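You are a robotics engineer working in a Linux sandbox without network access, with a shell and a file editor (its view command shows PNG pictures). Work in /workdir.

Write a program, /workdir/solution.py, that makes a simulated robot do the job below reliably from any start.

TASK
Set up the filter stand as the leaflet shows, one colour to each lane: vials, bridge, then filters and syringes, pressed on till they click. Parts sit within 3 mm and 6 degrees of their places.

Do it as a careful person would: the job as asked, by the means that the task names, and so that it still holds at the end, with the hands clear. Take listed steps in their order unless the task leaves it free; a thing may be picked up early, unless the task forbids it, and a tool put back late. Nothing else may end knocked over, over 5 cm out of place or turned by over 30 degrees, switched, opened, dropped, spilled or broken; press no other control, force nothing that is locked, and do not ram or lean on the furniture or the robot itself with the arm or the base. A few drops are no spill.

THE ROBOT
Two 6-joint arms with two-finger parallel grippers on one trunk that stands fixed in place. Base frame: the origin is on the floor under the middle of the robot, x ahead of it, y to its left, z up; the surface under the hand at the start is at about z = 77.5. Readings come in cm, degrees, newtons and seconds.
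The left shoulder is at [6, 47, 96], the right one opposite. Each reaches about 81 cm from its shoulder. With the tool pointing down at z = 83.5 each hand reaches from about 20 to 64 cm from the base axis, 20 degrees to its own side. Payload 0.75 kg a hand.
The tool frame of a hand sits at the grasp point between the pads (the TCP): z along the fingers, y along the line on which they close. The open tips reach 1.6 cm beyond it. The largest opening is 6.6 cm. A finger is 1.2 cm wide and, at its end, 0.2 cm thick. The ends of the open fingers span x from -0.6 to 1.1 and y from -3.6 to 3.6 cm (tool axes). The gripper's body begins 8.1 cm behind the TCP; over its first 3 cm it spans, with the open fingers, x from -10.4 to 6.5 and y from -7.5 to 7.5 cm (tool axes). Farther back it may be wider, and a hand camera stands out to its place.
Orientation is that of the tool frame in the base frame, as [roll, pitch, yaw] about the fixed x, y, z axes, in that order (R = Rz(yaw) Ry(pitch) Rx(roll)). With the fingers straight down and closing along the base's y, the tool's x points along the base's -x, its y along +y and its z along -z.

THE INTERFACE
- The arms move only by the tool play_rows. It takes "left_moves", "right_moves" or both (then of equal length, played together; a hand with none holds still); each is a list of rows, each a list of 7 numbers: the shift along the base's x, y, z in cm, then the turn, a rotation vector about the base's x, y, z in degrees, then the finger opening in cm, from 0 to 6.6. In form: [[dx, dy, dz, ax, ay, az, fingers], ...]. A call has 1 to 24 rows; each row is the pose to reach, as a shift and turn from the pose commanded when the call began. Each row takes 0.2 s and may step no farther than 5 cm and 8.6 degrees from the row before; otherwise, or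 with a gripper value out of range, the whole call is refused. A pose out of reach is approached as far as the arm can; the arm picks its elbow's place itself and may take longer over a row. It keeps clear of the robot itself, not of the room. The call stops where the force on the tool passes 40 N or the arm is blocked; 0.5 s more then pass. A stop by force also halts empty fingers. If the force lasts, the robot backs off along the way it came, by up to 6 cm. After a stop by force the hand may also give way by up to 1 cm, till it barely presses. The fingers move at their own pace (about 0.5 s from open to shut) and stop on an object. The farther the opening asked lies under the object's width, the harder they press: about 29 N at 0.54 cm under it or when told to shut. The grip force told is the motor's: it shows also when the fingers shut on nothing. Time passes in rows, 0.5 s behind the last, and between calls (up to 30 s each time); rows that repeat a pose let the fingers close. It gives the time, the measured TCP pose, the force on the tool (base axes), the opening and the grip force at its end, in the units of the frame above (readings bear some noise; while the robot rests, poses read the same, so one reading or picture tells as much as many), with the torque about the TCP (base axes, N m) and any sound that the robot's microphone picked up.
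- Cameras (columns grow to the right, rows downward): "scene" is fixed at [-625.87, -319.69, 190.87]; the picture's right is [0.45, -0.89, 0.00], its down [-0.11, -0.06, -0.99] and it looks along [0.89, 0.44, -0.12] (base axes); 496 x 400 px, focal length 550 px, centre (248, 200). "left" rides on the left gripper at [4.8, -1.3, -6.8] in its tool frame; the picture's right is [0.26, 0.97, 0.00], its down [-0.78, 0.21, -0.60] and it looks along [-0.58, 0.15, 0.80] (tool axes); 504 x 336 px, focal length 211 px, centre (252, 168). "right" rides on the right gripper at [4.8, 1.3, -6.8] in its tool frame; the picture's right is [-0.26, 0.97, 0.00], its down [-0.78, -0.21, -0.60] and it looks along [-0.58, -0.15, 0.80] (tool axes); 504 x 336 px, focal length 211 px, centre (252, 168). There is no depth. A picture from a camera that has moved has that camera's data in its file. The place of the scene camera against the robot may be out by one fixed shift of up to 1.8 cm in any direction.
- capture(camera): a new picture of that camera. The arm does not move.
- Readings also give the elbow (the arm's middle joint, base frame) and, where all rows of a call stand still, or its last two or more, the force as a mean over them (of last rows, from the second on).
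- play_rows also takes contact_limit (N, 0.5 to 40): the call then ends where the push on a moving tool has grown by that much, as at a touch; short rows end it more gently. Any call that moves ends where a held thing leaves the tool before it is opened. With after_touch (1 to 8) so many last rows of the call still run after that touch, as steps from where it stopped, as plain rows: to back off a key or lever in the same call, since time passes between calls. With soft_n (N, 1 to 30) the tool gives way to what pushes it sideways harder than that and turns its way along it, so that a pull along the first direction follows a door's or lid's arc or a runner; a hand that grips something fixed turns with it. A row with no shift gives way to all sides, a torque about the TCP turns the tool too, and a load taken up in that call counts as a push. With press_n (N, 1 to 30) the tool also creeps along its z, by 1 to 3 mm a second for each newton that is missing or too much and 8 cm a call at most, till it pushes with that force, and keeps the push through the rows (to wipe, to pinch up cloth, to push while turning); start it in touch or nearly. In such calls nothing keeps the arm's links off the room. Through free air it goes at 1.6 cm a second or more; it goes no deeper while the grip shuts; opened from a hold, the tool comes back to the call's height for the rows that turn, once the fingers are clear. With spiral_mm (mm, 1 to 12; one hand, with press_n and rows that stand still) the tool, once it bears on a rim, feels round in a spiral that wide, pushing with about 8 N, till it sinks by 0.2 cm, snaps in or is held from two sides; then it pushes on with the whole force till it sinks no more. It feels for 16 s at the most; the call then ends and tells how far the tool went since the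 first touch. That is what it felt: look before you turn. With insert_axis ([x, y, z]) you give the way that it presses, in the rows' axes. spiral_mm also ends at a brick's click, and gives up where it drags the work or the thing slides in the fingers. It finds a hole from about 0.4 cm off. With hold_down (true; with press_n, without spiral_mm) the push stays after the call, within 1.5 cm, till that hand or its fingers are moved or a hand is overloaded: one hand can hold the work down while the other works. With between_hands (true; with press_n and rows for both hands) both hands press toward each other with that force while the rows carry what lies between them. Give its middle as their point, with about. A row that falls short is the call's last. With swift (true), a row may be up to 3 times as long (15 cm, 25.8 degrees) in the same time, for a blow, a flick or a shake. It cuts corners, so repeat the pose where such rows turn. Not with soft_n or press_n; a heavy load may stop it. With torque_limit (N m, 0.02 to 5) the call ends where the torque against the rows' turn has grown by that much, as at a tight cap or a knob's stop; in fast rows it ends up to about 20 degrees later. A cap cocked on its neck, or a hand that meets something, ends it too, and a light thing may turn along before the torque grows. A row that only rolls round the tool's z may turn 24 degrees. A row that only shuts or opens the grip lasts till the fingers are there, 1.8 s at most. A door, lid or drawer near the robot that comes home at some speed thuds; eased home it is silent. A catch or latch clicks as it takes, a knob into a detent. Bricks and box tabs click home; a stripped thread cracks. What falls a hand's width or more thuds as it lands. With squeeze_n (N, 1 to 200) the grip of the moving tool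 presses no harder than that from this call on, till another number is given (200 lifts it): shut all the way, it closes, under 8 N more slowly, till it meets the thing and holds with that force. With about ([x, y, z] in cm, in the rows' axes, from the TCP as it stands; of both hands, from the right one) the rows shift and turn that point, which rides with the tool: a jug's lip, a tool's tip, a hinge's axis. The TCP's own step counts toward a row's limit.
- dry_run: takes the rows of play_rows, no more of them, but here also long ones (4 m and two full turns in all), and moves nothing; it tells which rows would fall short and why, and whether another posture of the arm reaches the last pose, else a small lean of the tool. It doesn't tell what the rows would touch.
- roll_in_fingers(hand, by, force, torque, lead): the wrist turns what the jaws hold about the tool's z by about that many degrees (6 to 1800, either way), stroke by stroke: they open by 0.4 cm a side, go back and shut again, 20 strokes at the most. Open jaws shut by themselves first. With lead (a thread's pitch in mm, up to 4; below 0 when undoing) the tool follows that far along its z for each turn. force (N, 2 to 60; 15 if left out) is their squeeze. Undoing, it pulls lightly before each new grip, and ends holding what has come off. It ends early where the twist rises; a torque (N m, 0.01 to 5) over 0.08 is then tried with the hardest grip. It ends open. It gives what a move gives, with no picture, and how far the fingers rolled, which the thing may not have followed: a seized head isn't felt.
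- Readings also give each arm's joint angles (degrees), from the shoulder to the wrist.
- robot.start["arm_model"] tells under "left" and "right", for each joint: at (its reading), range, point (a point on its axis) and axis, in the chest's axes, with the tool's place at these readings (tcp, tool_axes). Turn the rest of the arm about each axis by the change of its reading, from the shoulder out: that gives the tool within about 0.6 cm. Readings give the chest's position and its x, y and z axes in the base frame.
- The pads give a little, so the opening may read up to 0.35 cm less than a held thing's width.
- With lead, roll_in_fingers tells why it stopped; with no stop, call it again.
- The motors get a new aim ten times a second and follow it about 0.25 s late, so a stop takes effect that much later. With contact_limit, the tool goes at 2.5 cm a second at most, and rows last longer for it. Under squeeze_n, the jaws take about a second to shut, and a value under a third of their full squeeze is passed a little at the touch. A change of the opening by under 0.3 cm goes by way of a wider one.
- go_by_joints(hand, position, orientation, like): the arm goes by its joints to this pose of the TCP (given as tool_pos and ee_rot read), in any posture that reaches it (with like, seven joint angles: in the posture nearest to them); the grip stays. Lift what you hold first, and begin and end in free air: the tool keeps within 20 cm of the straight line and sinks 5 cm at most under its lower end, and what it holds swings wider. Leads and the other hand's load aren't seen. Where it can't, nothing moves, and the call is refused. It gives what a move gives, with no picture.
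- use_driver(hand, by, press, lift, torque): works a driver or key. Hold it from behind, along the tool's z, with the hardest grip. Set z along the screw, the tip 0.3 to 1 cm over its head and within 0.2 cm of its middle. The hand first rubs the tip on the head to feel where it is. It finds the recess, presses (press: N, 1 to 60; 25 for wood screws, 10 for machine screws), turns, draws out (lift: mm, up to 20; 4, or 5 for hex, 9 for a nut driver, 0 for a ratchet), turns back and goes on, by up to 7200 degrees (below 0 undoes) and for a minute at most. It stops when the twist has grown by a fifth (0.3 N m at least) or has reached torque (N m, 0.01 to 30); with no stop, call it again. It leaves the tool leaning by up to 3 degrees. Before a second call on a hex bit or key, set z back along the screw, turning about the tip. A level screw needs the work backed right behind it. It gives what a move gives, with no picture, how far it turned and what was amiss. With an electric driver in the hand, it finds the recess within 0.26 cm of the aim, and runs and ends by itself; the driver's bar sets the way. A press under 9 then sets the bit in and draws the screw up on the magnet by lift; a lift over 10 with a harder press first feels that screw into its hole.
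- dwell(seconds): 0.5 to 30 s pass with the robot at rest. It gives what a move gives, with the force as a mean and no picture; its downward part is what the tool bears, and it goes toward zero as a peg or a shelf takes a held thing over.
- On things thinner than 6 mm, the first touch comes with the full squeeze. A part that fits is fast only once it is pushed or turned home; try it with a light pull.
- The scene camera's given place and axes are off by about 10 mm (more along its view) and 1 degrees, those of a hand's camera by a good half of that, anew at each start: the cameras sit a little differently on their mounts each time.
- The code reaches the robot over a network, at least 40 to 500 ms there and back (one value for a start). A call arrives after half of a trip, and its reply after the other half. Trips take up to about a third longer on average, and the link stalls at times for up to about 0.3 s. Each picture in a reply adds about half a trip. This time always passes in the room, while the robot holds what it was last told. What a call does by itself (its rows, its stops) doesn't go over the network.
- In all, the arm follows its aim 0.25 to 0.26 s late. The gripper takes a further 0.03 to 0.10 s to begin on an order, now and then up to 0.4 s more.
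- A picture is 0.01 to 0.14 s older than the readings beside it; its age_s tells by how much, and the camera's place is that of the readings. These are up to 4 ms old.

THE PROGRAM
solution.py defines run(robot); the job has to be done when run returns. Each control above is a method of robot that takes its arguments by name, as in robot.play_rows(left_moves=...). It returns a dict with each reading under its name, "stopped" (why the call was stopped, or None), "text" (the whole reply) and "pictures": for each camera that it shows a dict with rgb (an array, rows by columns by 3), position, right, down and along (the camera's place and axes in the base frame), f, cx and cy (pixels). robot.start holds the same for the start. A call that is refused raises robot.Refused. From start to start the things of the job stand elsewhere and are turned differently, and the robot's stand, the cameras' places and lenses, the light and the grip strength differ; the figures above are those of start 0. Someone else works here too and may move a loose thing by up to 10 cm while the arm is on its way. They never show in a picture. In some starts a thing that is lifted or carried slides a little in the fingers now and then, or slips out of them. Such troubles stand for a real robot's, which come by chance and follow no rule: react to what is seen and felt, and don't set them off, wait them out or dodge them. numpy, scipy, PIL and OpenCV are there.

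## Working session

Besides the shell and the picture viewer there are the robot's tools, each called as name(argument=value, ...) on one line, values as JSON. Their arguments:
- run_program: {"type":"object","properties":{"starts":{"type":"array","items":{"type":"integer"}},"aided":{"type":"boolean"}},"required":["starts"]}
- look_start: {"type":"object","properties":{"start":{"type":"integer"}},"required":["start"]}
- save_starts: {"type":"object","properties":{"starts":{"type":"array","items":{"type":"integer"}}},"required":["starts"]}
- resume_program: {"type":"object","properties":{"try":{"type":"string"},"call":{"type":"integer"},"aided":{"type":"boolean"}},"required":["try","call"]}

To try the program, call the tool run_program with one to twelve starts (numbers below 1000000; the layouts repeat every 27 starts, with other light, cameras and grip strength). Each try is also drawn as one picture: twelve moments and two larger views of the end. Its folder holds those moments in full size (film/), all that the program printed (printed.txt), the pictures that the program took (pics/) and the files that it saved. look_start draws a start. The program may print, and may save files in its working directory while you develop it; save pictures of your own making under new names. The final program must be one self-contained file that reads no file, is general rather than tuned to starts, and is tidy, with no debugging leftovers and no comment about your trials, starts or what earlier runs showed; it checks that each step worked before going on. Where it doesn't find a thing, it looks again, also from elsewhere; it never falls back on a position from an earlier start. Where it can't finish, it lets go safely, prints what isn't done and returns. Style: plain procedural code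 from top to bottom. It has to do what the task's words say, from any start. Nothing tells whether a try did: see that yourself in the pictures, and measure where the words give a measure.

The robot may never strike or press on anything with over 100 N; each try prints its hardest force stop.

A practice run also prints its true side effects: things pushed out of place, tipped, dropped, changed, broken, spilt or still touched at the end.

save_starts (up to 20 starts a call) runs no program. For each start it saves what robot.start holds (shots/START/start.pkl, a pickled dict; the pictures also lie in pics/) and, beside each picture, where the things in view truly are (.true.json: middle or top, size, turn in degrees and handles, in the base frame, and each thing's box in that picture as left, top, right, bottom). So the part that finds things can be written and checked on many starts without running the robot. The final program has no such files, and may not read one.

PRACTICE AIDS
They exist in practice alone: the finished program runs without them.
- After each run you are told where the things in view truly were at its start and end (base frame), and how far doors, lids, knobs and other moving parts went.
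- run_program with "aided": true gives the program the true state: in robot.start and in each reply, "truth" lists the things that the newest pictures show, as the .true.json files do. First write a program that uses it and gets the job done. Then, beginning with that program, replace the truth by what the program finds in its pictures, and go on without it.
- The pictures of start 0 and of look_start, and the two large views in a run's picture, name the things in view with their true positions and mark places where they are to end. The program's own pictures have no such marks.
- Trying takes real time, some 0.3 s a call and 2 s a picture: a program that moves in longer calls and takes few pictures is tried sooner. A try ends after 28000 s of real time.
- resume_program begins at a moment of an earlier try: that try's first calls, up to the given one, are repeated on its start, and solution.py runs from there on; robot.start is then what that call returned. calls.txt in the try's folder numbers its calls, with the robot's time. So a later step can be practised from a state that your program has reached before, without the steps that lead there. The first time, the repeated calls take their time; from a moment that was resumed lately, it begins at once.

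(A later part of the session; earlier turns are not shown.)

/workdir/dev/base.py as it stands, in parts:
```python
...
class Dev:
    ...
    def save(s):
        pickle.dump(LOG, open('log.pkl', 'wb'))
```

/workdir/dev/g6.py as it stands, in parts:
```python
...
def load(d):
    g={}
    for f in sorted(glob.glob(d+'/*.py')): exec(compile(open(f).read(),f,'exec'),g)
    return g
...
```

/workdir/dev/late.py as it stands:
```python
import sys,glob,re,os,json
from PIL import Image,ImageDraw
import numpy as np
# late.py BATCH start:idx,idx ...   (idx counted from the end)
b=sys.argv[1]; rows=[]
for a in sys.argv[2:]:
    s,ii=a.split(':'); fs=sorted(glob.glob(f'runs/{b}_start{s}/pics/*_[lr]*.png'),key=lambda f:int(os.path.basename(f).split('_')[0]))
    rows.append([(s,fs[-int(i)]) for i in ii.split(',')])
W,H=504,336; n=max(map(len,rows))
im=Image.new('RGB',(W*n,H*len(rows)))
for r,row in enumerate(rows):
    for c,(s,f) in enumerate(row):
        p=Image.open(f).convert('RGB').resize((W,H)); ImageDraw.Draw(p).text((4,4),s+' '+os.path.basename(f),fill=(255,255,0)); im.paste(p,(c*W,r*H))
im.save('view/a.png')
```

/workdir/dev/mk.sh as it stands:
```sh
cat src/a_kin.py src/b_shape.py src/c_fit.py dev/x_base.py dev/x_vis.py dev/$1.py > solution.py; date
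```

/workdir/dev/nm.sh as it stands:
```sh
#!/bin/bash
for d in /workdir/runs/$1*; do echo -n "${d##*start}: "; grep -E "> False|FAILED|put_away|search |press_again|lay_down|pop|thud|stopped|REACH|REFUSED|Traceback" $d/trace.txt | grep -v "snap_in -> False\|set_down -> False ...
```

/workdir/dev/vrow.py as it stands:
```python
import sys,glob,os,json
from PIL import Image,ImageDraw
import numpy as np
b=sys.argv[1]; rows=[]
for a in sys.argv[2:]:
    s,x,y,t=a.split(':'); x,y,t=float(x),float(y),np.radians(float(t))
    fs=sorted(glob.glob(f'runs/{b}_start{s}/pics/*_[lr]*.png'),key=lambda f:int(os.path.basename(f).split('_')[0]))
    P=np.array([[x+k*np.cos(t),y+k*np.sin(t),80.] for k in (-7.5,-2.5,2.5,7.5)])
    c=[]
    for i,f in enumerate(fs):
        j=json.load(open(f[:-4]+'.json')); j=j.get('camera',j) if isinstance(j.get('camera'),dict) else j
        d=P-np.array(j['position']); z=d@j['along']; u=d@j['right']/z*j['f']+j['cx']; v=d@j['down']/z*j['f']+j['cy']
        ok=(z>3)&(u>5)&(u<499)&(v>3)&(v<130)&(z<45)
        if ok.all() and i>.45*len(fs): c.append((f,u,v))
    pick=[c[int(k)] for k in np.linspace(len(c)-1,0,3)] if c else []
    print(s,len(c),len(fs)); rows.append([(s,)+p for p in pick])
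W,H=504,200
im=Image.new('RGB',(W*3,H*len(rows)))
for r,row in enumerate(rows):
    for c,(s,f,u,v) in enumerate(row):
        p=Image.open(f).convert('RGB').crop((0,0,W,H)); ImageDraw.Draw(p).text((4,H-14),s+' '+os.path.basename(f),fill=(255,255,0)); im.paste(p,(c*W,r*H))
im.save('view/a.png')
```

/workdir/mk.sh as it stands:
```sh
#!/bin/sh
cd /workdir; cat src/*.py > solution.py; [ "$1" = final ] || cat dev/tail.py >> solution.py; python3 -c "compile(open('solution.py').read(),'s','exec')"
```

View /workdir/view/b.png

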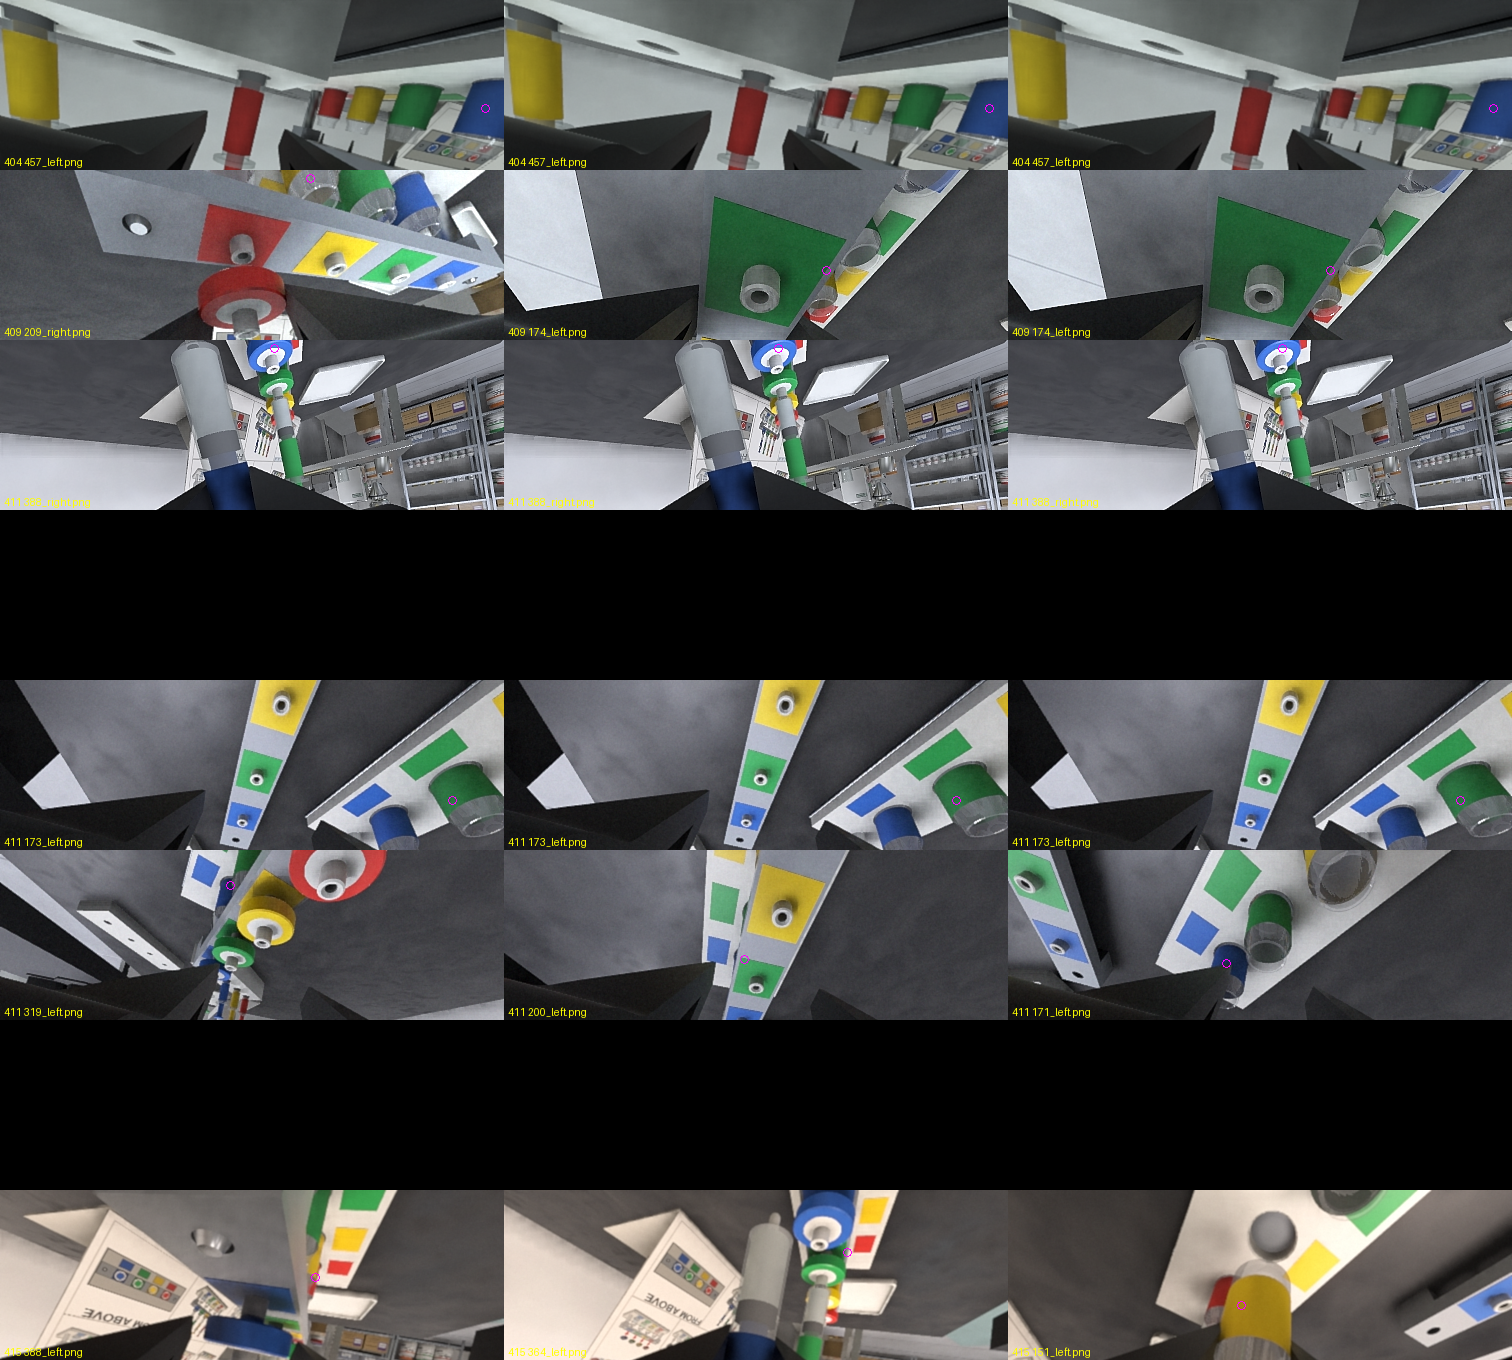

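View /workdir/view/a.png

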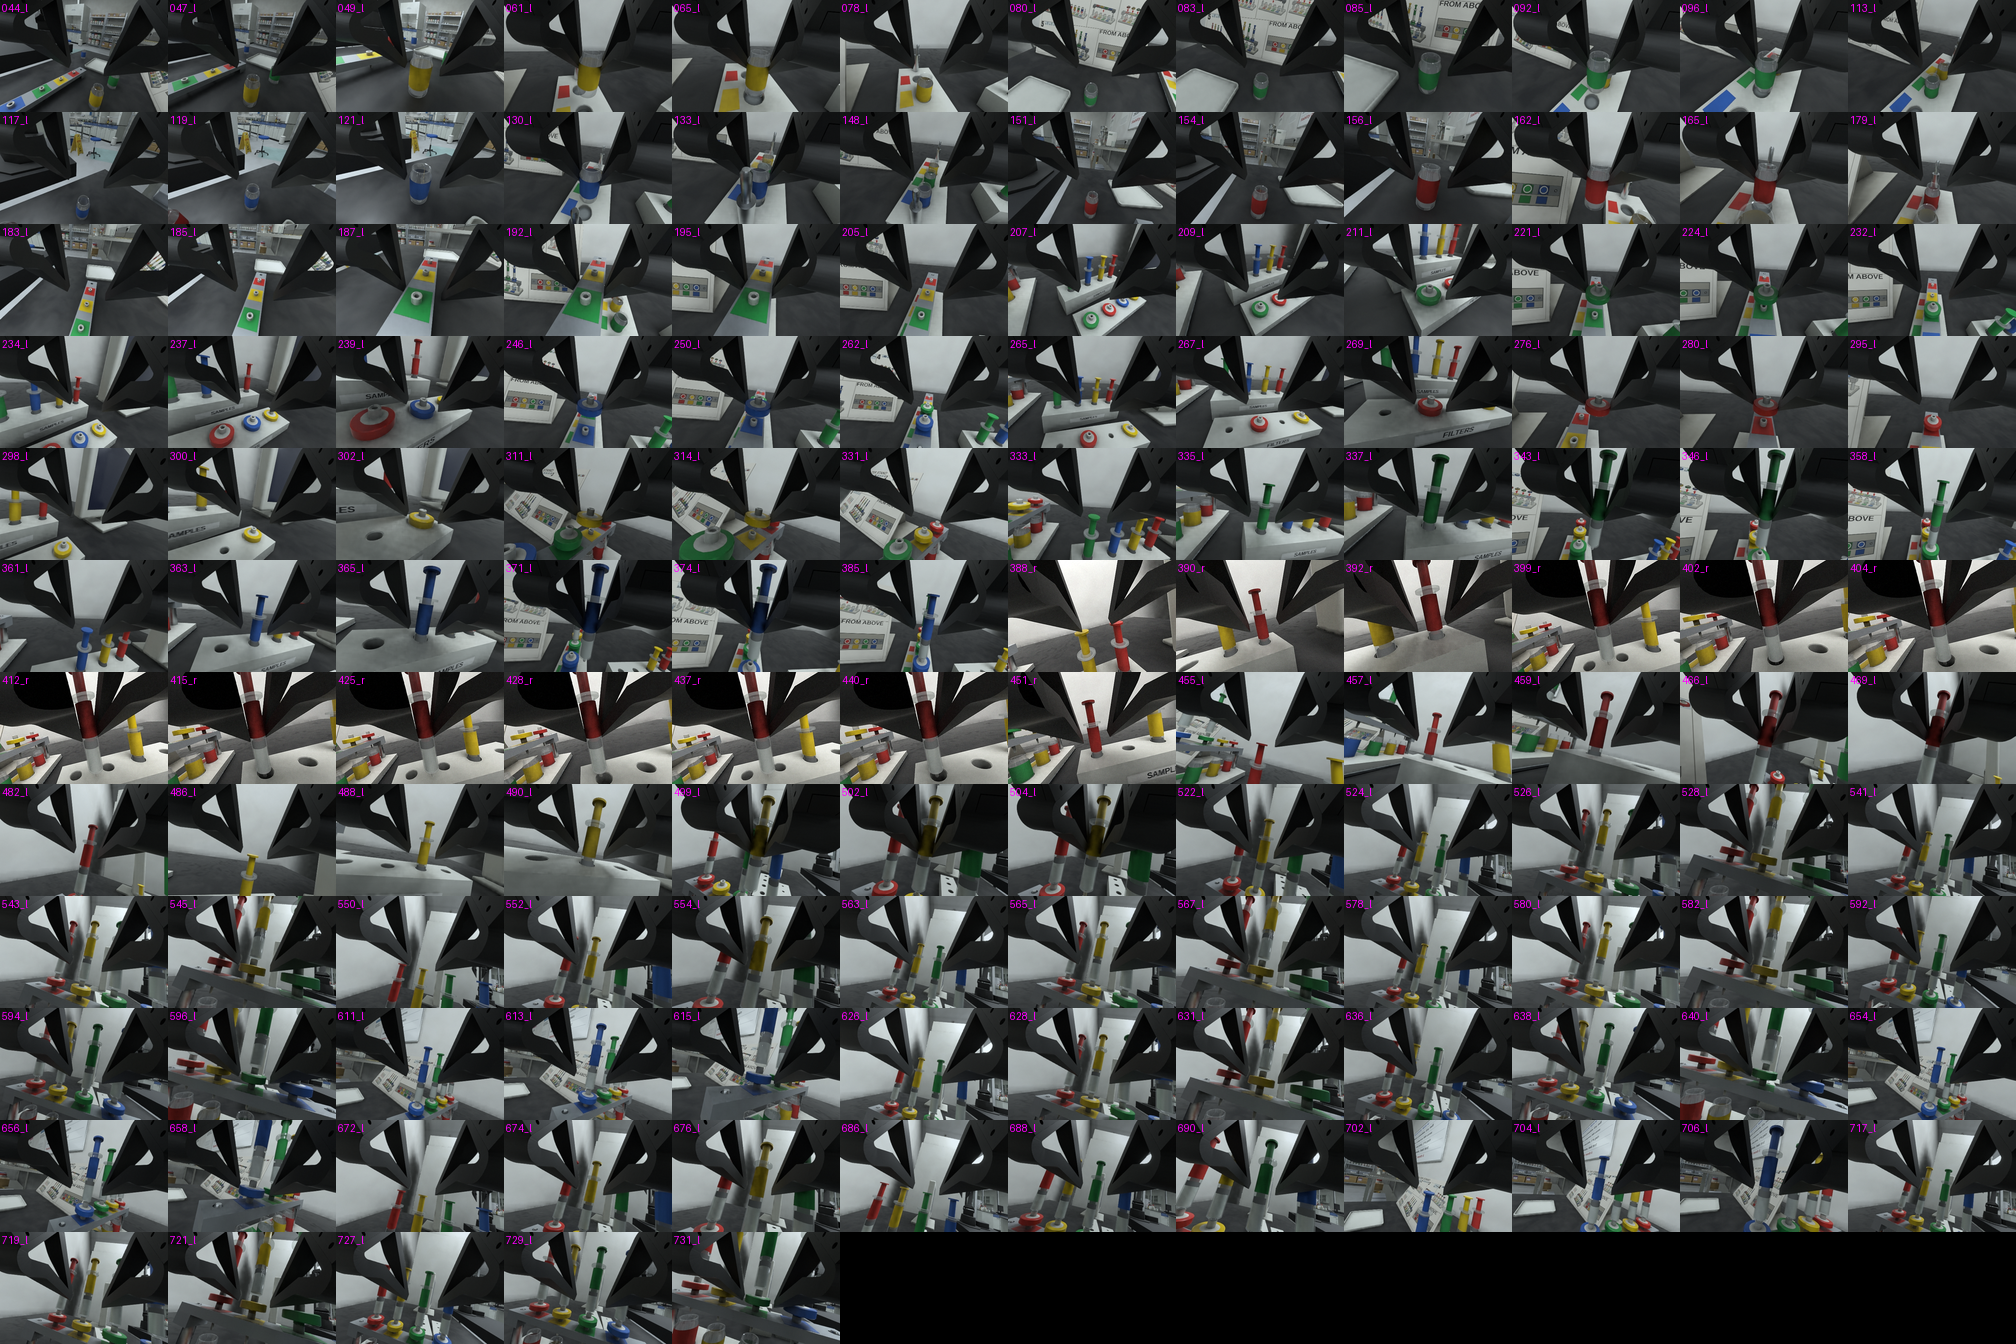

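```bash
cd /workdir; awk '$1>=440' runs/069_start404/calls.txt | awk '{printf "%s:%s ", $1, ($4=="capture"?"CAP":($4=="play_rows"?$2:$4))}'; echo; python3 - <<'E'
from PIL import Image,ImageDraw
import glob,os
sel=[504,522,528,545,596,640,721,731,567]
im=Image.new('RGB',(504*3,336*3))
for k,n in enumerate(sel):
    f=glob.glob(f'runs/069_start404/pics/{n}_*.png')[0]
    p=Image.open(f).convert('RGB').rotate(180).point(lambda v:255*(v/255)**.65); ImageDraw.Draw(p).text((2,2),os.path.basename(f),fill=(255,0,255)); im.paste(p,(k%3*504,k//3*336))
im.save('view/a.png')
im=Image.new('RGB',(504*4,336*2))
for r,s in enumerate((411,412)):
    fs=sorted(glob.glob(f'runs/069_start{s}/pics/*_[lr]*.png'),key=lambda f:int(os.path.basename(f).split('_')[0]))[16:]
    for k,f in enumerate(fs[:48]):
        p=Image.open(f).convert('RGB').resize((168,112),Image.LANCZOS).rotate(180); ImageDraw.Draw(p).text((2,2),f'{s} '+os.path.basename(f)[:5],fill=(255,0,255))
        if k<36: im.paste(p,(k%12*168,r*336+k//12*112))
im.save('view/b.png')
E
```

```text
440:CAP 441:730.4 442:731.6 443:732.8 444:734.3 445:736.7 446:743.9 447:749.4 448:750.9 449:CAP 450:756.7 451:758.4 452:CAP 453:760.3 454:CAP 455:762.1 456:763.5 457:764.8 458:766.2 459:767.5 460:768.9 461:770.2 462:771.6 463:772.9 464:774.3 465:775.6 466:777.0 467:778.4 468:779.7 469:781.2 470:783.2 471:CAP 472:785.7 473:CAP 474:788.0 475:CAP 476:790.9 477:CAP 478:792.7 479:794.1 480:795.6 481:797.2 482:798.4 483:799.5 484:800.6 485:801.8 486:803.4 487:805.5 488:807.5 489:CAP 490:809.8 491:CAP 492:812.7 493:CAP 494:814.7 495:816.5 496:818.7 497:820.8 498:CAP 499:823.0 500:CAP 501:825.9 502:CAP 503:827.8 504:829.0 505:830.1 506:831.3 507:832.4 508:834.0 509:835.9 510:837.9 511:CAP 512:840.2 513:CAP 514:843.0 515:CAP 516:844.7 517:846.2 518:847.4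 519:848.5 520:849.7 521:850.8 522:852.4 523:854.5 524:856.6 525:CAP 526:858.9 527:CAP 528:861.7 529:CAP 530:863.3 531:864.9 532:866.1 533:867.2 534:868.4 535:869.5 536:871.1 537:873.2 538:875.1 539:CAP 540:877.3 541:CAP 542:880.3 543:CAP 544:882.1 545:883.5 546:884.9 547:886.4 548:887.6 549:888.7 550:889.9 551:891.0 552:892.6 553:894.7 554:901.5 555:907.0 556:909.4 557:CAP 558:911.4 559:CAP 560:914.5 561:CAP 562:916.5 563:917.7 564:918.8 565:920.0 566:921.1 567:922.7 568:924.9 569:931.4 570:937.0 571:938.1 572:CAP 573:940.4 574:CAP 575:943.2 576:CAP 577:945.2 578:947.0 579:949.3 580:951.2 581:CAP 582:953.3 583:CAP 584:956.4 585:CAP 586:958.2 587:959.6 588:960.7 589:962.3 590:963.4 591:964.6 592:965.7 593:966.9 594:968.4 595:970.6 596:977.2 597:982.7 598:983.7 599:CAP 600:985.8 601:CAP 602:988.8 603:CAP 604:990.7 605:992.0 606:993.2 607:994.7 608:995.9 609:997.0 610:998.2 611:999.3 612:1000.9 613:1003.2 614:1009.8 615:1015.2 616:CAP 617:1017.4 618:CAP 619:1020.0 620:CAP 621:1021.6 622:1023.2 623:1024.3 624:1025.5 625:1026.6 626:1027.8 627:1029.3 628:1031.3 629:1033.2 630:CAP 631:1035.4 632:CAP 633:1038.2 634:CAP 635:1040.2 636:1041.5 637:1042.6 638:1043.8 639:1044.9 640:1046.5 641:1048.2 642:1054.6 643:1060.1 644:1063.3 645:CAP 646:1065.5 647:CAP 648:1068.2 649:CAP 650:1070.2 651:1071.3 652:1072.5 653:1073.6 654:1074.8 655:1076.3 656:1078.3 657:1085.0 658:1090.6 659:1093.7 660:CAP 661:1096.0 662:CAP 663:1098.9 664:CAP 665:1100.9 666:1102.7 667:1104.8 668:1106.8 669:CAP 670:1108.9 671:CAP 672:1112.0 673:CAP 674:1113.9 675:1115.2 676:1116.8 677:1118.5 678:1120.7 679:1126.6 680:1128.3 
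```

View /workdir/view/a.png

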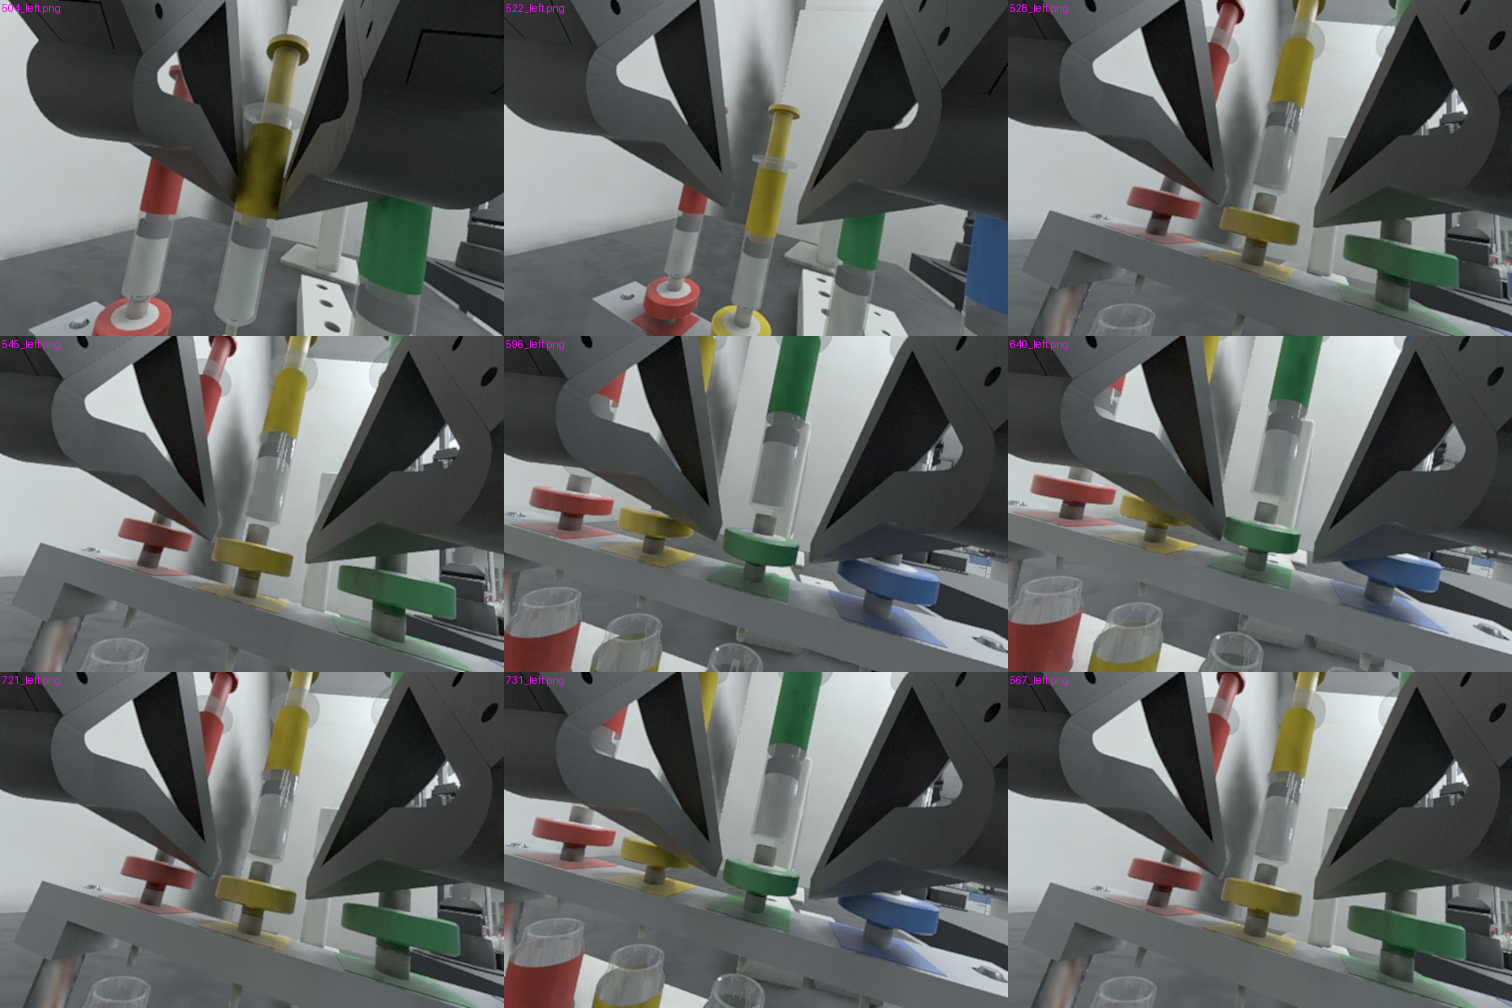

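View /workdir/view/b.png

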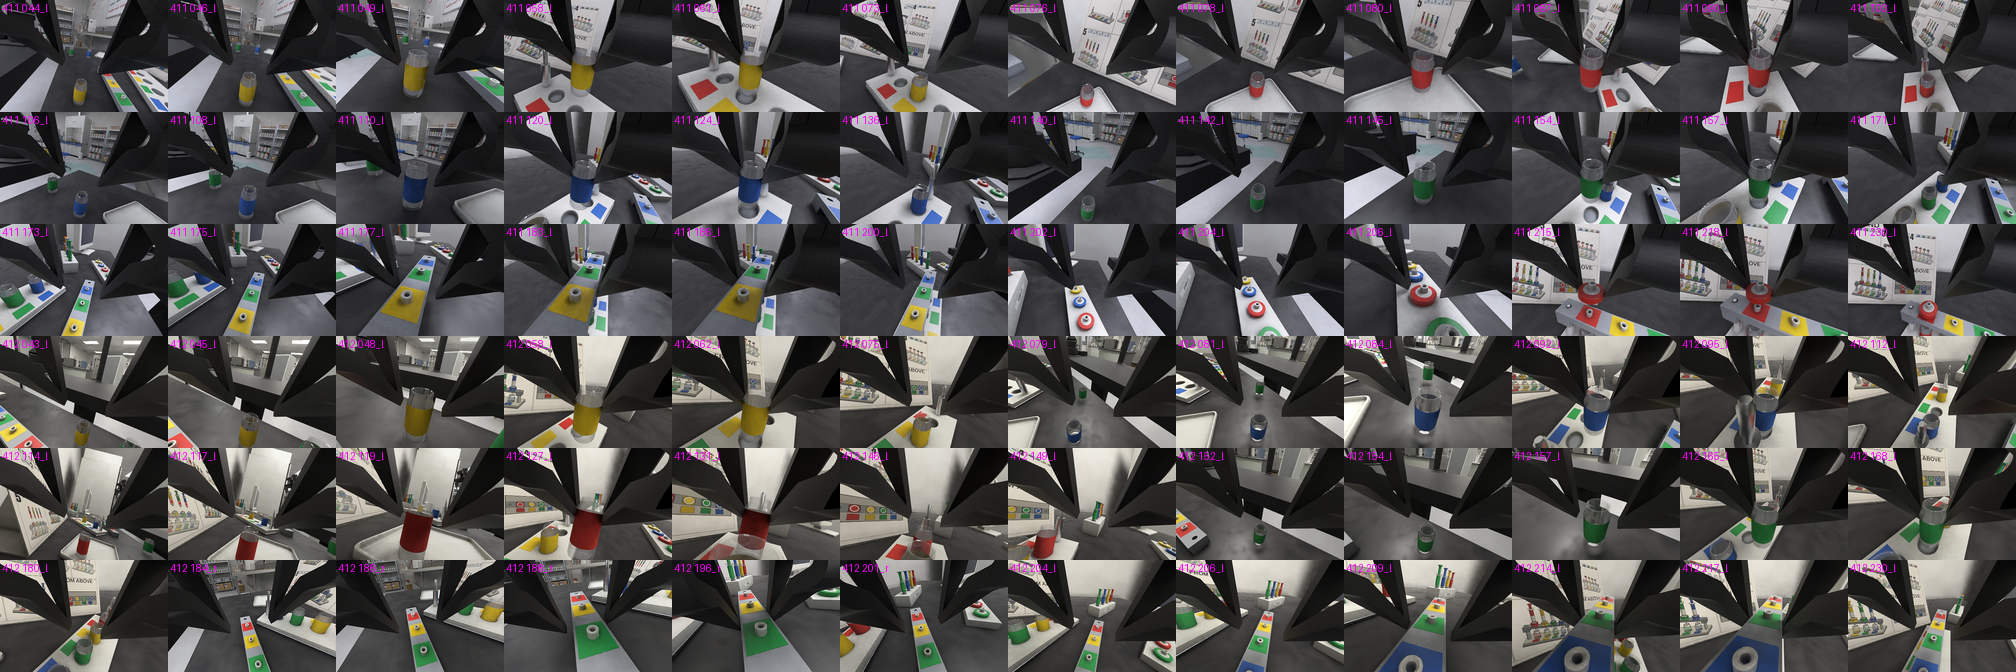

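```bash
cd /workdir && ./mk.sh
```

```text
(no output)
```

run_program(starts=[404,377], aided=true)

```text
start 404: the program ran to its end; ended at 766 s after 440 calls; force stops 0; side effects: none; picture: runs/070_start404/film.png
truly, at the start (base frame, cm): filter stand middle [59.0, 16.2, 82.5], turned 170.0 degrees; port bridge middle [37.8, 27.1, 79.3], turned -98.0 degrees; collecting vial middle [28.5, 42.5, 80.3], turned 147.0 degrees; collecting vial middle [48.4, 30.7, 80.3], turned -61.0 degrees; collecting vial middle [30.8, 54.6, 80.3], turned 10.0 degrees; disc filter middle [44.5, -3.3, 79.9], turned -96.0 degrees; disc filter middle [45.1, 1.9, 79.9], turned -96.0 degrees; sample syringe middle [53.5, 2.3, 84.4], turned -91.0 degrees; disc filter middle [44.0, -8.4, 79.9], turned -96.0 degrees; monitor middle [49.4, -41.7, 95.5], turned -102.0 degrees; filter block middle [44.3, -5.8, 78.5], turned -96.0 degrees; syringe block middle [53.4, -5.5, 79.9], turned -91.0 degrees; vial tray middle [44.0, 52.0, 78.1], turned -90.0 degrees
truly, at the end (base frame, cm): filter stand middle [59.1, 16.2, 82.5], turned 170.0 degrees; port bridge middle [59.0, 16.2, 86.4], turned 170.0 degrees; collecting vial middle [66.4, 15.0, 81.0], turned 56.0 degrees; disc filter middle [66.4, 14.9, 88.9], turned -82.0 degrees; sample syringe middle [66.4, 14.9, 95.7], turned -157.0 degrees; disc filter middle [61.5, 15.8, 88.9], turned -18.0 degrees; sample syringe middle [61.5, 15.8, 95.7], turned -148.0 degrees; sample syringe middle [56.5, 16.7, 95.7], turned -93.0 degrees; sample syringe middle [51.6, 17.5, 95.7], turned -78.0 degrees; monitor middle [49.4, -41.7, 95.5], turned -102.0 degrees
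The filter stand is set up.
calls 441 cpu 60 heard ['snap', 'snap', 'snap', 'snap', 'snap', 'snap, pop', 'snap', 'snap, pop', 'snap', 'snap']

start 377: the program ran to its end; ended at 737 s after 422 calls; force stops 0; side effects: none; picture: runs/070_start377/film.png
truly, at the start (base frame, cm): filter stand middle [59.0, 16.2, 82.5], turned 170.0 degrees; port bridge middle [37.8, 27.1, 79.3], turned -98.0 degrees; collecting vial middle [28.5, 42.5, 80.3], turned 147.0 degrees; collecting vial middle [48.4, 30.7, 80.3], turned -61.0 degrees; collecting vial middle [50.8, 40.1, 80.3], turned 97.0 degrees; collecting vial middle [30.8, 54.6, 80.3], turned 10.0 degrees; disc filter middle [44.5, -3.3, 79.9], turned -96.0 degrees; sample syringe middle [53.3, -13.3, 84.4], turned -91.0 degrees; disc filter middle [43.5, -13.6, 79.9], turned -96.0 degrees; sample syringe middle [53.3, -8.1, 84.4], turned -91.0 degrees; disc filter middle [45.1, 1.9, 79.9], turned -96.0 degrees; disc filter middle [44.0, -8.4, 79.9], turned -96.0 degrees; sample syringe middle [53.4, -2.9, 84.4], turned -91.0 degrees; filter block middle [44.3, -5.8, 78.5], turned -96.0 degrees; syringe block middle [53.4, -5.5, 79.9], turned -91.0 degrees; monitor middle [49.4, -41.6, 95.5], turned -102.0 degrees
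truly, at the end (base frame, cm): filter stand middle [59.0, 16.2, 82.5], turned 170.0 degrees; port bridge middle [59.0, 16.3, 86.4], turned 170.0 degrees; collecting vial middle [66.4, 15.0, 81.0], turned 56.0 degrees; disc filter middle [66.4, 15.0, 88.9], turned -82.0 degrees; sample syringe middle [66.4, 15.0, 95.7], turned -141.0 degrees; disc filter middle [61.4, 15.8, 88.9], turned -14.0 degrees; sample syringe middle [61.4, 15.8, 95.7], turned -158.0 degrees; disc filter middle [56.5, 16.7, 88.9], turned -66.0 degrees; sample syringe middle [56.5, 16.7, 95.7], turned 159.0 degrees; disc filter middle [51.6, 17.6, 88.9], turned -58.0 degrees; sample syringe middle [51.6, 17.6, 95.7], turned -37.0 degrees; monitor middle [49.4, -41.6, 95.5], turned -102.0 degrees; vial tray middle [44.0, 52.0, 78.1], turned -90.0 degrees
The filter stand is set up.
calls 423 cpu 62 heard ['snap', 'snap', 'snap', 'snap', 'snap', 'snap', 'snap', 'snap']
```

```bash
cd /workdir && ./mk.sh final && cmp solution.py dev/final_066.py && cat > /tmp/q3.py <<'E'
import glob,os,pickle
for d in sorted(glob.glob('/workdir/runs/06[578]_start*')+glob.glob('/workdir/runs/070*')):
    if not os.path.exists(d+'/trace.txt'): continue
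    T=[l.split() for l in open(d+'/trace.txt')]
    P=[(int(t[0]),' '.join(t[2:])) for t in T if len(t)>3 and t[1]=='press_again' and '->' not in t]
    if not P: continue
    L=pickle.load(open(d+'/log.pkl','rb'))
    for i0,name in P:
        s=''; caps=0; after=0
        for i in range(i0+1,min(len(L),i0+30)):
            n,kw,r=L[i]
            if n=='capture': caps+=1; continue
            if caps>=3:
                h='left' if 'left_moves' in kw else 'right'
                if h+'_moves' not in kw: continue
                g=kw[h+'_moves'][-1][6]
                s+=' %s%.2f%s'%('G' if g==0 else 'o',r[h+'_opening'],'['+str(r['heard'])+']' if r.get('heard') else '')
                if g!=0 and 'G' in s: after+=1
                if after>=2: break
        print(d[-12:],name,s)
E
timeout 100 python3 /tmp/q3.py
```

```text
065_start354 green filter  o4.35 o4.35 G3.13 G3.13[snap] o4.03 o4.03
065_start354 yellow filter  o4.28 o4.28 o4.28 o4.28 G3.13[snap] o4.01 o4.01
065_start354 red filter  o4.35 o4.35 o4.35 o4.35 G3.13 G3.13[snap] o4.03 o4.03
065_start356 blue filter  o4.32 G3.13[snap] o4.05 o4.05
065_start364 blue filter  o4.34 o4.34 G3.13[snap] o4.03 o4.03
065_start364 green filter  o4.34 G3.13 G3.13[snap] o4.03 o4.03
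065_start372 blue filter  o4.35 o4.35 G3.15[snap] o4.05 o4.05
065_start372 yellow filter  o4.35 G3.12 G3.12[snap] o4.03 o4.03
067_start379 red filter  o4.26 o4.26 G3.12[snap] o4.03 o4.03
067_start383 blue filter  G3.13[snap] o4.03 o4.03
067_start387 yellow filter  o4.34 o4.34 o4.34 o4.34 G3.12 G3.12[snap] o4.02 o4.02
067_start387 red filter  o4.35 o4.35 o4.35 G3.14[snap] o4.13 o4.13
067_start388 yellow filter  G3.13 G3.13[snap] o4.05 o4.05
067_start388 red filter  G3.13 G3.13[snap] o4.05 o4.05
067_start390 yellow filter  o4.33 o4.33 o4.33 G3.12[snap] o4.02 o4.02
067_start390 green filter  o4.32 G3.13[snap] o4.03 o4.03
068_start393 red filter  G3.16[snap] o4.13 o4.13
068_start396 green filter  o4.35 o4.35 G3.15 G3.15[snap] o4.05 o4.05
068_start396 blue filter  o4.35 G3.15[snap] o4.05 o4.05
068_start398 yellow filter  o4.25 o4.25 o4.25 G3.12 G3.12[snap] o4.03 o4.03
068_start399 green filter  o4.26 G3.15 G3.15 G3.15[snap] o4.05 o4.05
068_start399 yellow filter  o4.35 o4.35 o4.35 G3.15[snap] o4.05 o4.05
068_start399 red filter  o4.35 o4.35 o4.35 o4.35 G3.15[snap] o4.05 o4.05
068_start400 green filter  o4.32 G3.12 G3.12 G3.12[snap] o4.02 o4.02
068_start401 blue filter  o4.25 o4.25 G3.13[snap] o4.03 o4.03
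070_start404 blue filter  G3.14 G3.14[snap] o4.06 o4.06
070_start404 red filter  o4.27 o4.28 o4.30 G3.13[snap] o4.03 o4.03
```

run_program(starts=[416,417,418,431])

```text
start 416: the program ran to its end; ended at 666 s after 421 calls; force stops 0; side effects: none; picture: runs/071_start416/film.png
truly, at the start (base frame, cm): filter stand middle [55.3, -6.9, 82.5], turned -10.0 degrees; port bridge middle [31.9, -11.6, 79.3], turned 71.0 degrees; collecting vial middle [50.8, 7.7, 80.3], turned -132.0 degrees; collecting vial middle [61.2, 29.7, 80.3], turned -40.0 degrees; collecting vial middle [36.3, 18.7, 80.3], turned 20.0 degrees; collecting vial middle [45.2, 10.7, 80.3], turned -150.0 degrees; disc filter middle [46.2, -37.5, 79.9], turned -89.0 degrees; sample syringe middle [62.0, -33.3, 84.4], turned -110.0 degrees; disc filter middle [46.1, -32.3, 79.9], turned -89.0 degrees; monitor middle [54.4, -66.6, 95.5], turned -102.0 degrees; vial tray middle [49.0, 27.0, 78.1], turned -90.0 degrees
truly, at the end (base frame, cm): filter stand middle [55.3, -6.9, 82.5], turned -10.0 degrees; port bridge middle [55.2, -7.0, 86.4], turned -10.0 degrees; collecting vial middle [47.9, -5.6, 81.0], turned -42.0 degrees; collecting vial middle [52.8, -6.5, 81.0], turned -23.0 degrees; collecting vial middle [57.7, -7.4, 81.0], turned 6.0 degrees; collecting vial middle [62.6, -8.3, 81.0], turned 179.0 degrees; disc filter middle [47.8, -5.6, 88.9], turned 176.0 degrees; sample syringe middle [47.8, -5.6, 95.7], turned -44.0 degrees; disc filter middle [52.7, -6.5, 88.9], turned -8.0 degrees; sample syringe middle [52.7, -6.5, 95.7], turned -68.0 degrees; disc filter middle [57.7, -7.4, 88.9], turned 176.0 degrees; sample syringe middle [57.7,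 -7.4, 95.7], turned -28.0 degrees; disc filter middle [62.6, -8.3, 88.9], turned -16.0 degrees; sample syringe middle [62.6, -8.3, 95.7], turned 4.0 degrees; filter block middle [46.0, -29.7, 78.5], turned -89.0 degrees
The filter stand is set up.

start 417: the program ran to its end; ended at 840 s after 467 calls; force stops 0; side effects: none; picture: runs/071_start417/film.png
truly, at the start (base frame, cm): filter stand middle [56.0, 2.8, 82.5], turned -94.0 degrees; port bridge middle [39.1, -3.8, 79.3], turned -100.0 degrees; collecting vial middle [61.8, 28.6, 80.3], turned 125.0 degrees; collecting vial middle [48.4, 31.3, 80.7], turned -156.0 degrees; collecting vial middle [34.6, 25.0, 80.3], turned 12.0 degrees; collecting vial middle [30.2, 19.1, 80.3], turned 151.0 degrees; sample syringe middle [68.9, -34.6, 84.4], turned -54.0 degrees; disc filter middle [50.3, -36.8, 79.9], turned -89.0 degrees; sample syringe middle [65.8, -30.4, 84.4], turned -54.0 degrees; sample syringe middle [62.7, -26.2, 84.4], turned -54.0 degrees; monitor middle [54.4, -66.6, 95.5], turned -102.0 degrees; vial tray middle [49.4, 26.5, 78.1], turned -95.0 degrees
truly, at the end (base frame, cm): filter stand middle [55.9, 2.8, 82.5], turned -94.0 degrees; port bridge middle [55.9, 2.8, 86.4], turned -94.0 degrees; collecting vial middle [56.5, 10.3, 81.0], turned 52.0 degrees; collecting vial middle [56.2, 5.2, 81.0], turned 35.0 degrees; collecting vial middle [55.8, 0.2, 81.0], turned 122.0 degrees; collecting vial middle [55.4, -4.8, 81.0], turned 164.0 degrees; disc filter middle [56.4, 10.3, 88.9], turned -17.0 degrees; sample syringe middle [56.4, 10.3, 95.7], turned -65.0 degrees; disc filter middle [56.1, 5.3, 88.9], turned 16.0 degrees; sample syringe middle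 [56.1, 5.3, 95.7], turned -47.0 degrees; disc filter middle [55.7, 0.3, 88.9], turned 6.0 degrees; sample syringe middle [55.7, 0.3, 95.7], turned -7.0 degrees; disc filter middle [55.4, -4.7, 88.9], turned -2.0 degrees; sample syringe middle [55.4, -4.7, 95.7], turned 31.0 degrees; vial tray middle [49.4, 26.5, 78.1], turned -95.0 degrees; filter block middle [50.2, -29.0, 78.5], turned -89.0 degrees
The filter stand is set up.

start 418: the program ran to its end; ended at 622 s after 408 calls; force stops 0; side effects: none; picture: runs/071_start418/film.png
truly, at the start (base frame, cm): filter stand middle [51.4, 1.8, 82.5], turned 97.0 degrees; port bridge middle [38.2, -12.5, 79.3], turned 79.0 degrees; collecting vial middle [39.7, 12.9, 80.3], turned -41.0 degrees; collecting vial middle [49.6, 31.4, 80.3], turned 148.0 degrees; collecting vial middle [54.8, 18.6, 80.3], turned 82.0 degrees; collecting vial middle [63.2, 33.4, 80.7], turned 64.0 degrees; disc filter middle [49.1, -24.6, 79.9], turned -95.0 degrees; sample syringe middle [61.1, -31.5, 84.4], turned -120.0 degrees; disc filter middle [48.3, -34.9, 79.9], turned -95.0 degrees; sample syringe middle [63.8, -27.0, 84.4], turned -120.0 degrees; disc filter middle [49.6, -19.4, 79.9], turned -95.0 degrees; sample syringe middle [69.0, -18.0, 84.4], turned -120.0 degrees; disc filter middle [48.7, -29.8, 79.9], turned -95.0 degrees; sample syringe middle [66.4, -22.5, 84.4], turned -120.0 degrees; filter block middle [48.9, -27.2, 78.5], turned -95.0 degrees; syringe block middle [65.1, -24.8, 79.9], turned -120.0 degrees
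truly, at the end (base frame, cm): filter stand middle [51.4, 1.8, 82.5], turned 97.0 degrees; port bridge middle [51.4, 1.8, 86.4], turned 97.0 degrees; collecting vial middle [52.4, -5.7, 81.0], turned -13.0 degrees; collecting vial middle [51.7, -0.6, 81.0], turned -114.0 degrees; collecting vial middle [51.2, 4.3, 81.0], turned 62.0 degrees; collecting vial middle [50.6, 9.2, 81.0], turned -3.0 degrees; disc filter middle [52.4, -5.7, 88.9], turned -2.0 degrees; sample syringe middle [52.4, -5.7, 95.7], turned -91.0 degrees; disc filter middle [51.7, -0.7, 88.9], turned 22.0 degrees; sample syringe middle [51.7, -0.7, 95.7], turned -116.0 degrees; disc filter middle [51.1, 4.2, 88.9], turned -153.0 degrees; sample syringe middle [51.1, 4.2, 95.7], turned -107.0 degrees; disc filter middle [50.5, 9.2, 88.9], turned 7.0 degrees; sample syringe middle [50.5, 9.2, 95.7], turned -92.0 degrees; filter block middle [48.9, -27.2, 78.5], turned -95.0 degrees
The filter stand is set up.

start 431: the program ran to its end; ended at 818 s after 427 calls; force stops 0; side effects: none; picture: runs/071_start431/film.png
truly, at the start (base frame, cm): filter stand middle [59.0, 16.2, 82.5], turned 170.0 degrees; port bridge middle [37.8, 27.1, 79.3], turned -98.0 degrees; collecting vial middle [28.5, 42.5, 80.3], turned 147.0 degrees; collecting vial middle [48.4, 30.7, 80.3], turned -61.0 degrees; collecting vial middle [30.8, 54.6, 80.3], turned 10.0 degrees; disc filter middle [44.5, -3.3, 79.9], turned -96.0 degrees; sample syringe middle [53.3, -13.3, 84.4], turned -91.0 degrees; disc filter middle [43.5, -13.6, 79.9], turned -96.0 degrees; sample syringe middle [53.3, -8.1, 84.4], turned -91.0 degrees; disc filter middle [45.1, 1.9, 79.9], turned -96.0 degrees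; sample syringe middle [53.5, 2.3, 84.4], turned -91.0 degrees; disc filter middle [44.0, -8.4, 79.9], turned -96.0 degrees; sample syringe middle [53.4, -2.9, 84.4], turned -91.0 degrees; filter block middle [44.3, -5.8, 78.5], turned -96.0 degrees; syringe block middle [53.4, -5.5, 79.9], turned -91.0 degrees; monitor middle [49.4, -41.6, 95.5], turned -102.0 degrees
truly, at the end (base frame, cm): filter stand middle [59.0, 16.2, 82.5], turned 170.0 degrees; port bridge middle [59.0, 16.2, 86.4], turned 170.0 degrees; collecting vial middle [66.4, 15.0, 81.0], turned 57.0 degrees; disc filter middle [66.4, 14.9, 88.9], turned -80.0 degrees; sample syringe middle [66.4, 14.9, 95.7], turned -157.0 degrees; disc filter middle [61.4, 15.8, 88.9], turned -16.0 degrees; sample syringe middle [61.4, 15.8, 95.7], turned -148.0 degrees; sample syringe middle [56.5, 16.6, 95.7], turned -93.0 degrees; sample syringe middle [51.6, 17.5, 95.7], turned -77.0 degrees; monitor middle [49.4, -41.6, 95.5], turned -102.0 degrees
The filter stand is set up.
```

```bash
cd /workdir && cmp solution.py dev/final_066.py && cmp solution.py runs/071_start431/solution.py && echo "final file in place"; python3 dev/vrow.py 071 431:59:16.2:170; cp view/a.png view/b.png; python3 dev/late.py 071 431:1,2,3; python3 - <<'E'
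from PIL import Image
a,b=Image.open('view/a.png'),Image.open('view/b.png')
im=Image.new('RGB',(a.width,a.height+b.height)); im.paste(a,(0,0)); im.paste(b,(0,a.height)); im.save('view/a.png')
E
for b in 065 067 068; do dev/nm.sh $b; done | grep -c "pop"
```

```text
final file in place
431 1 106
15
```

View /workdir/view/a.png

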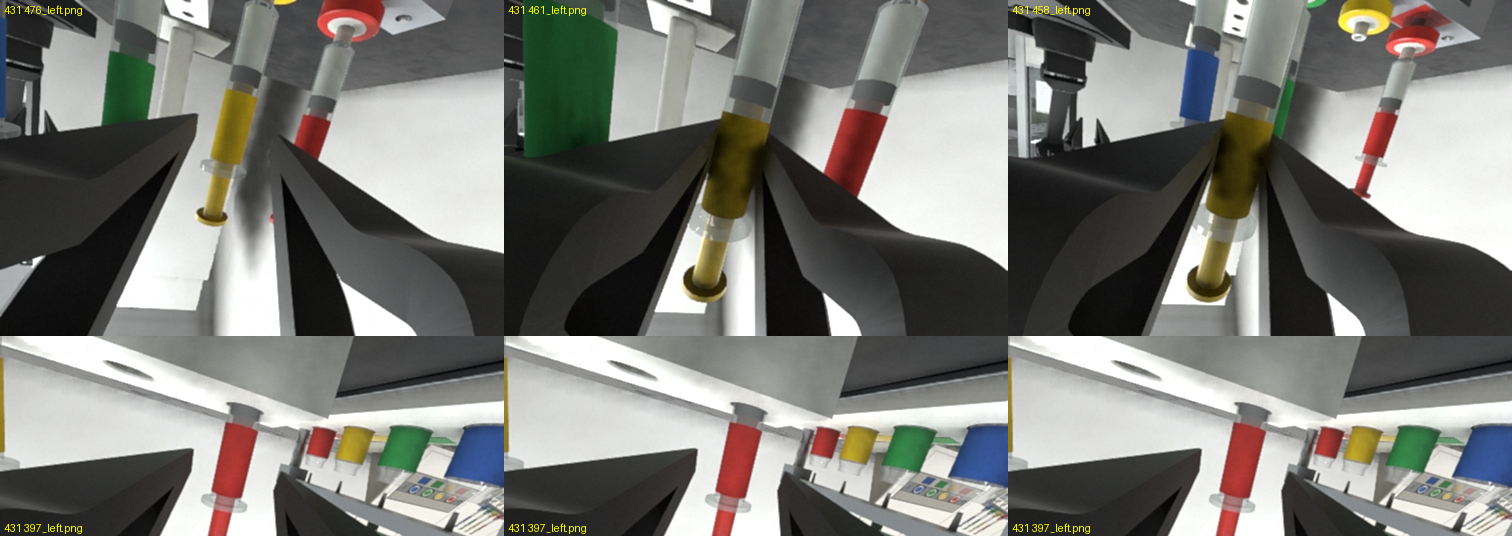

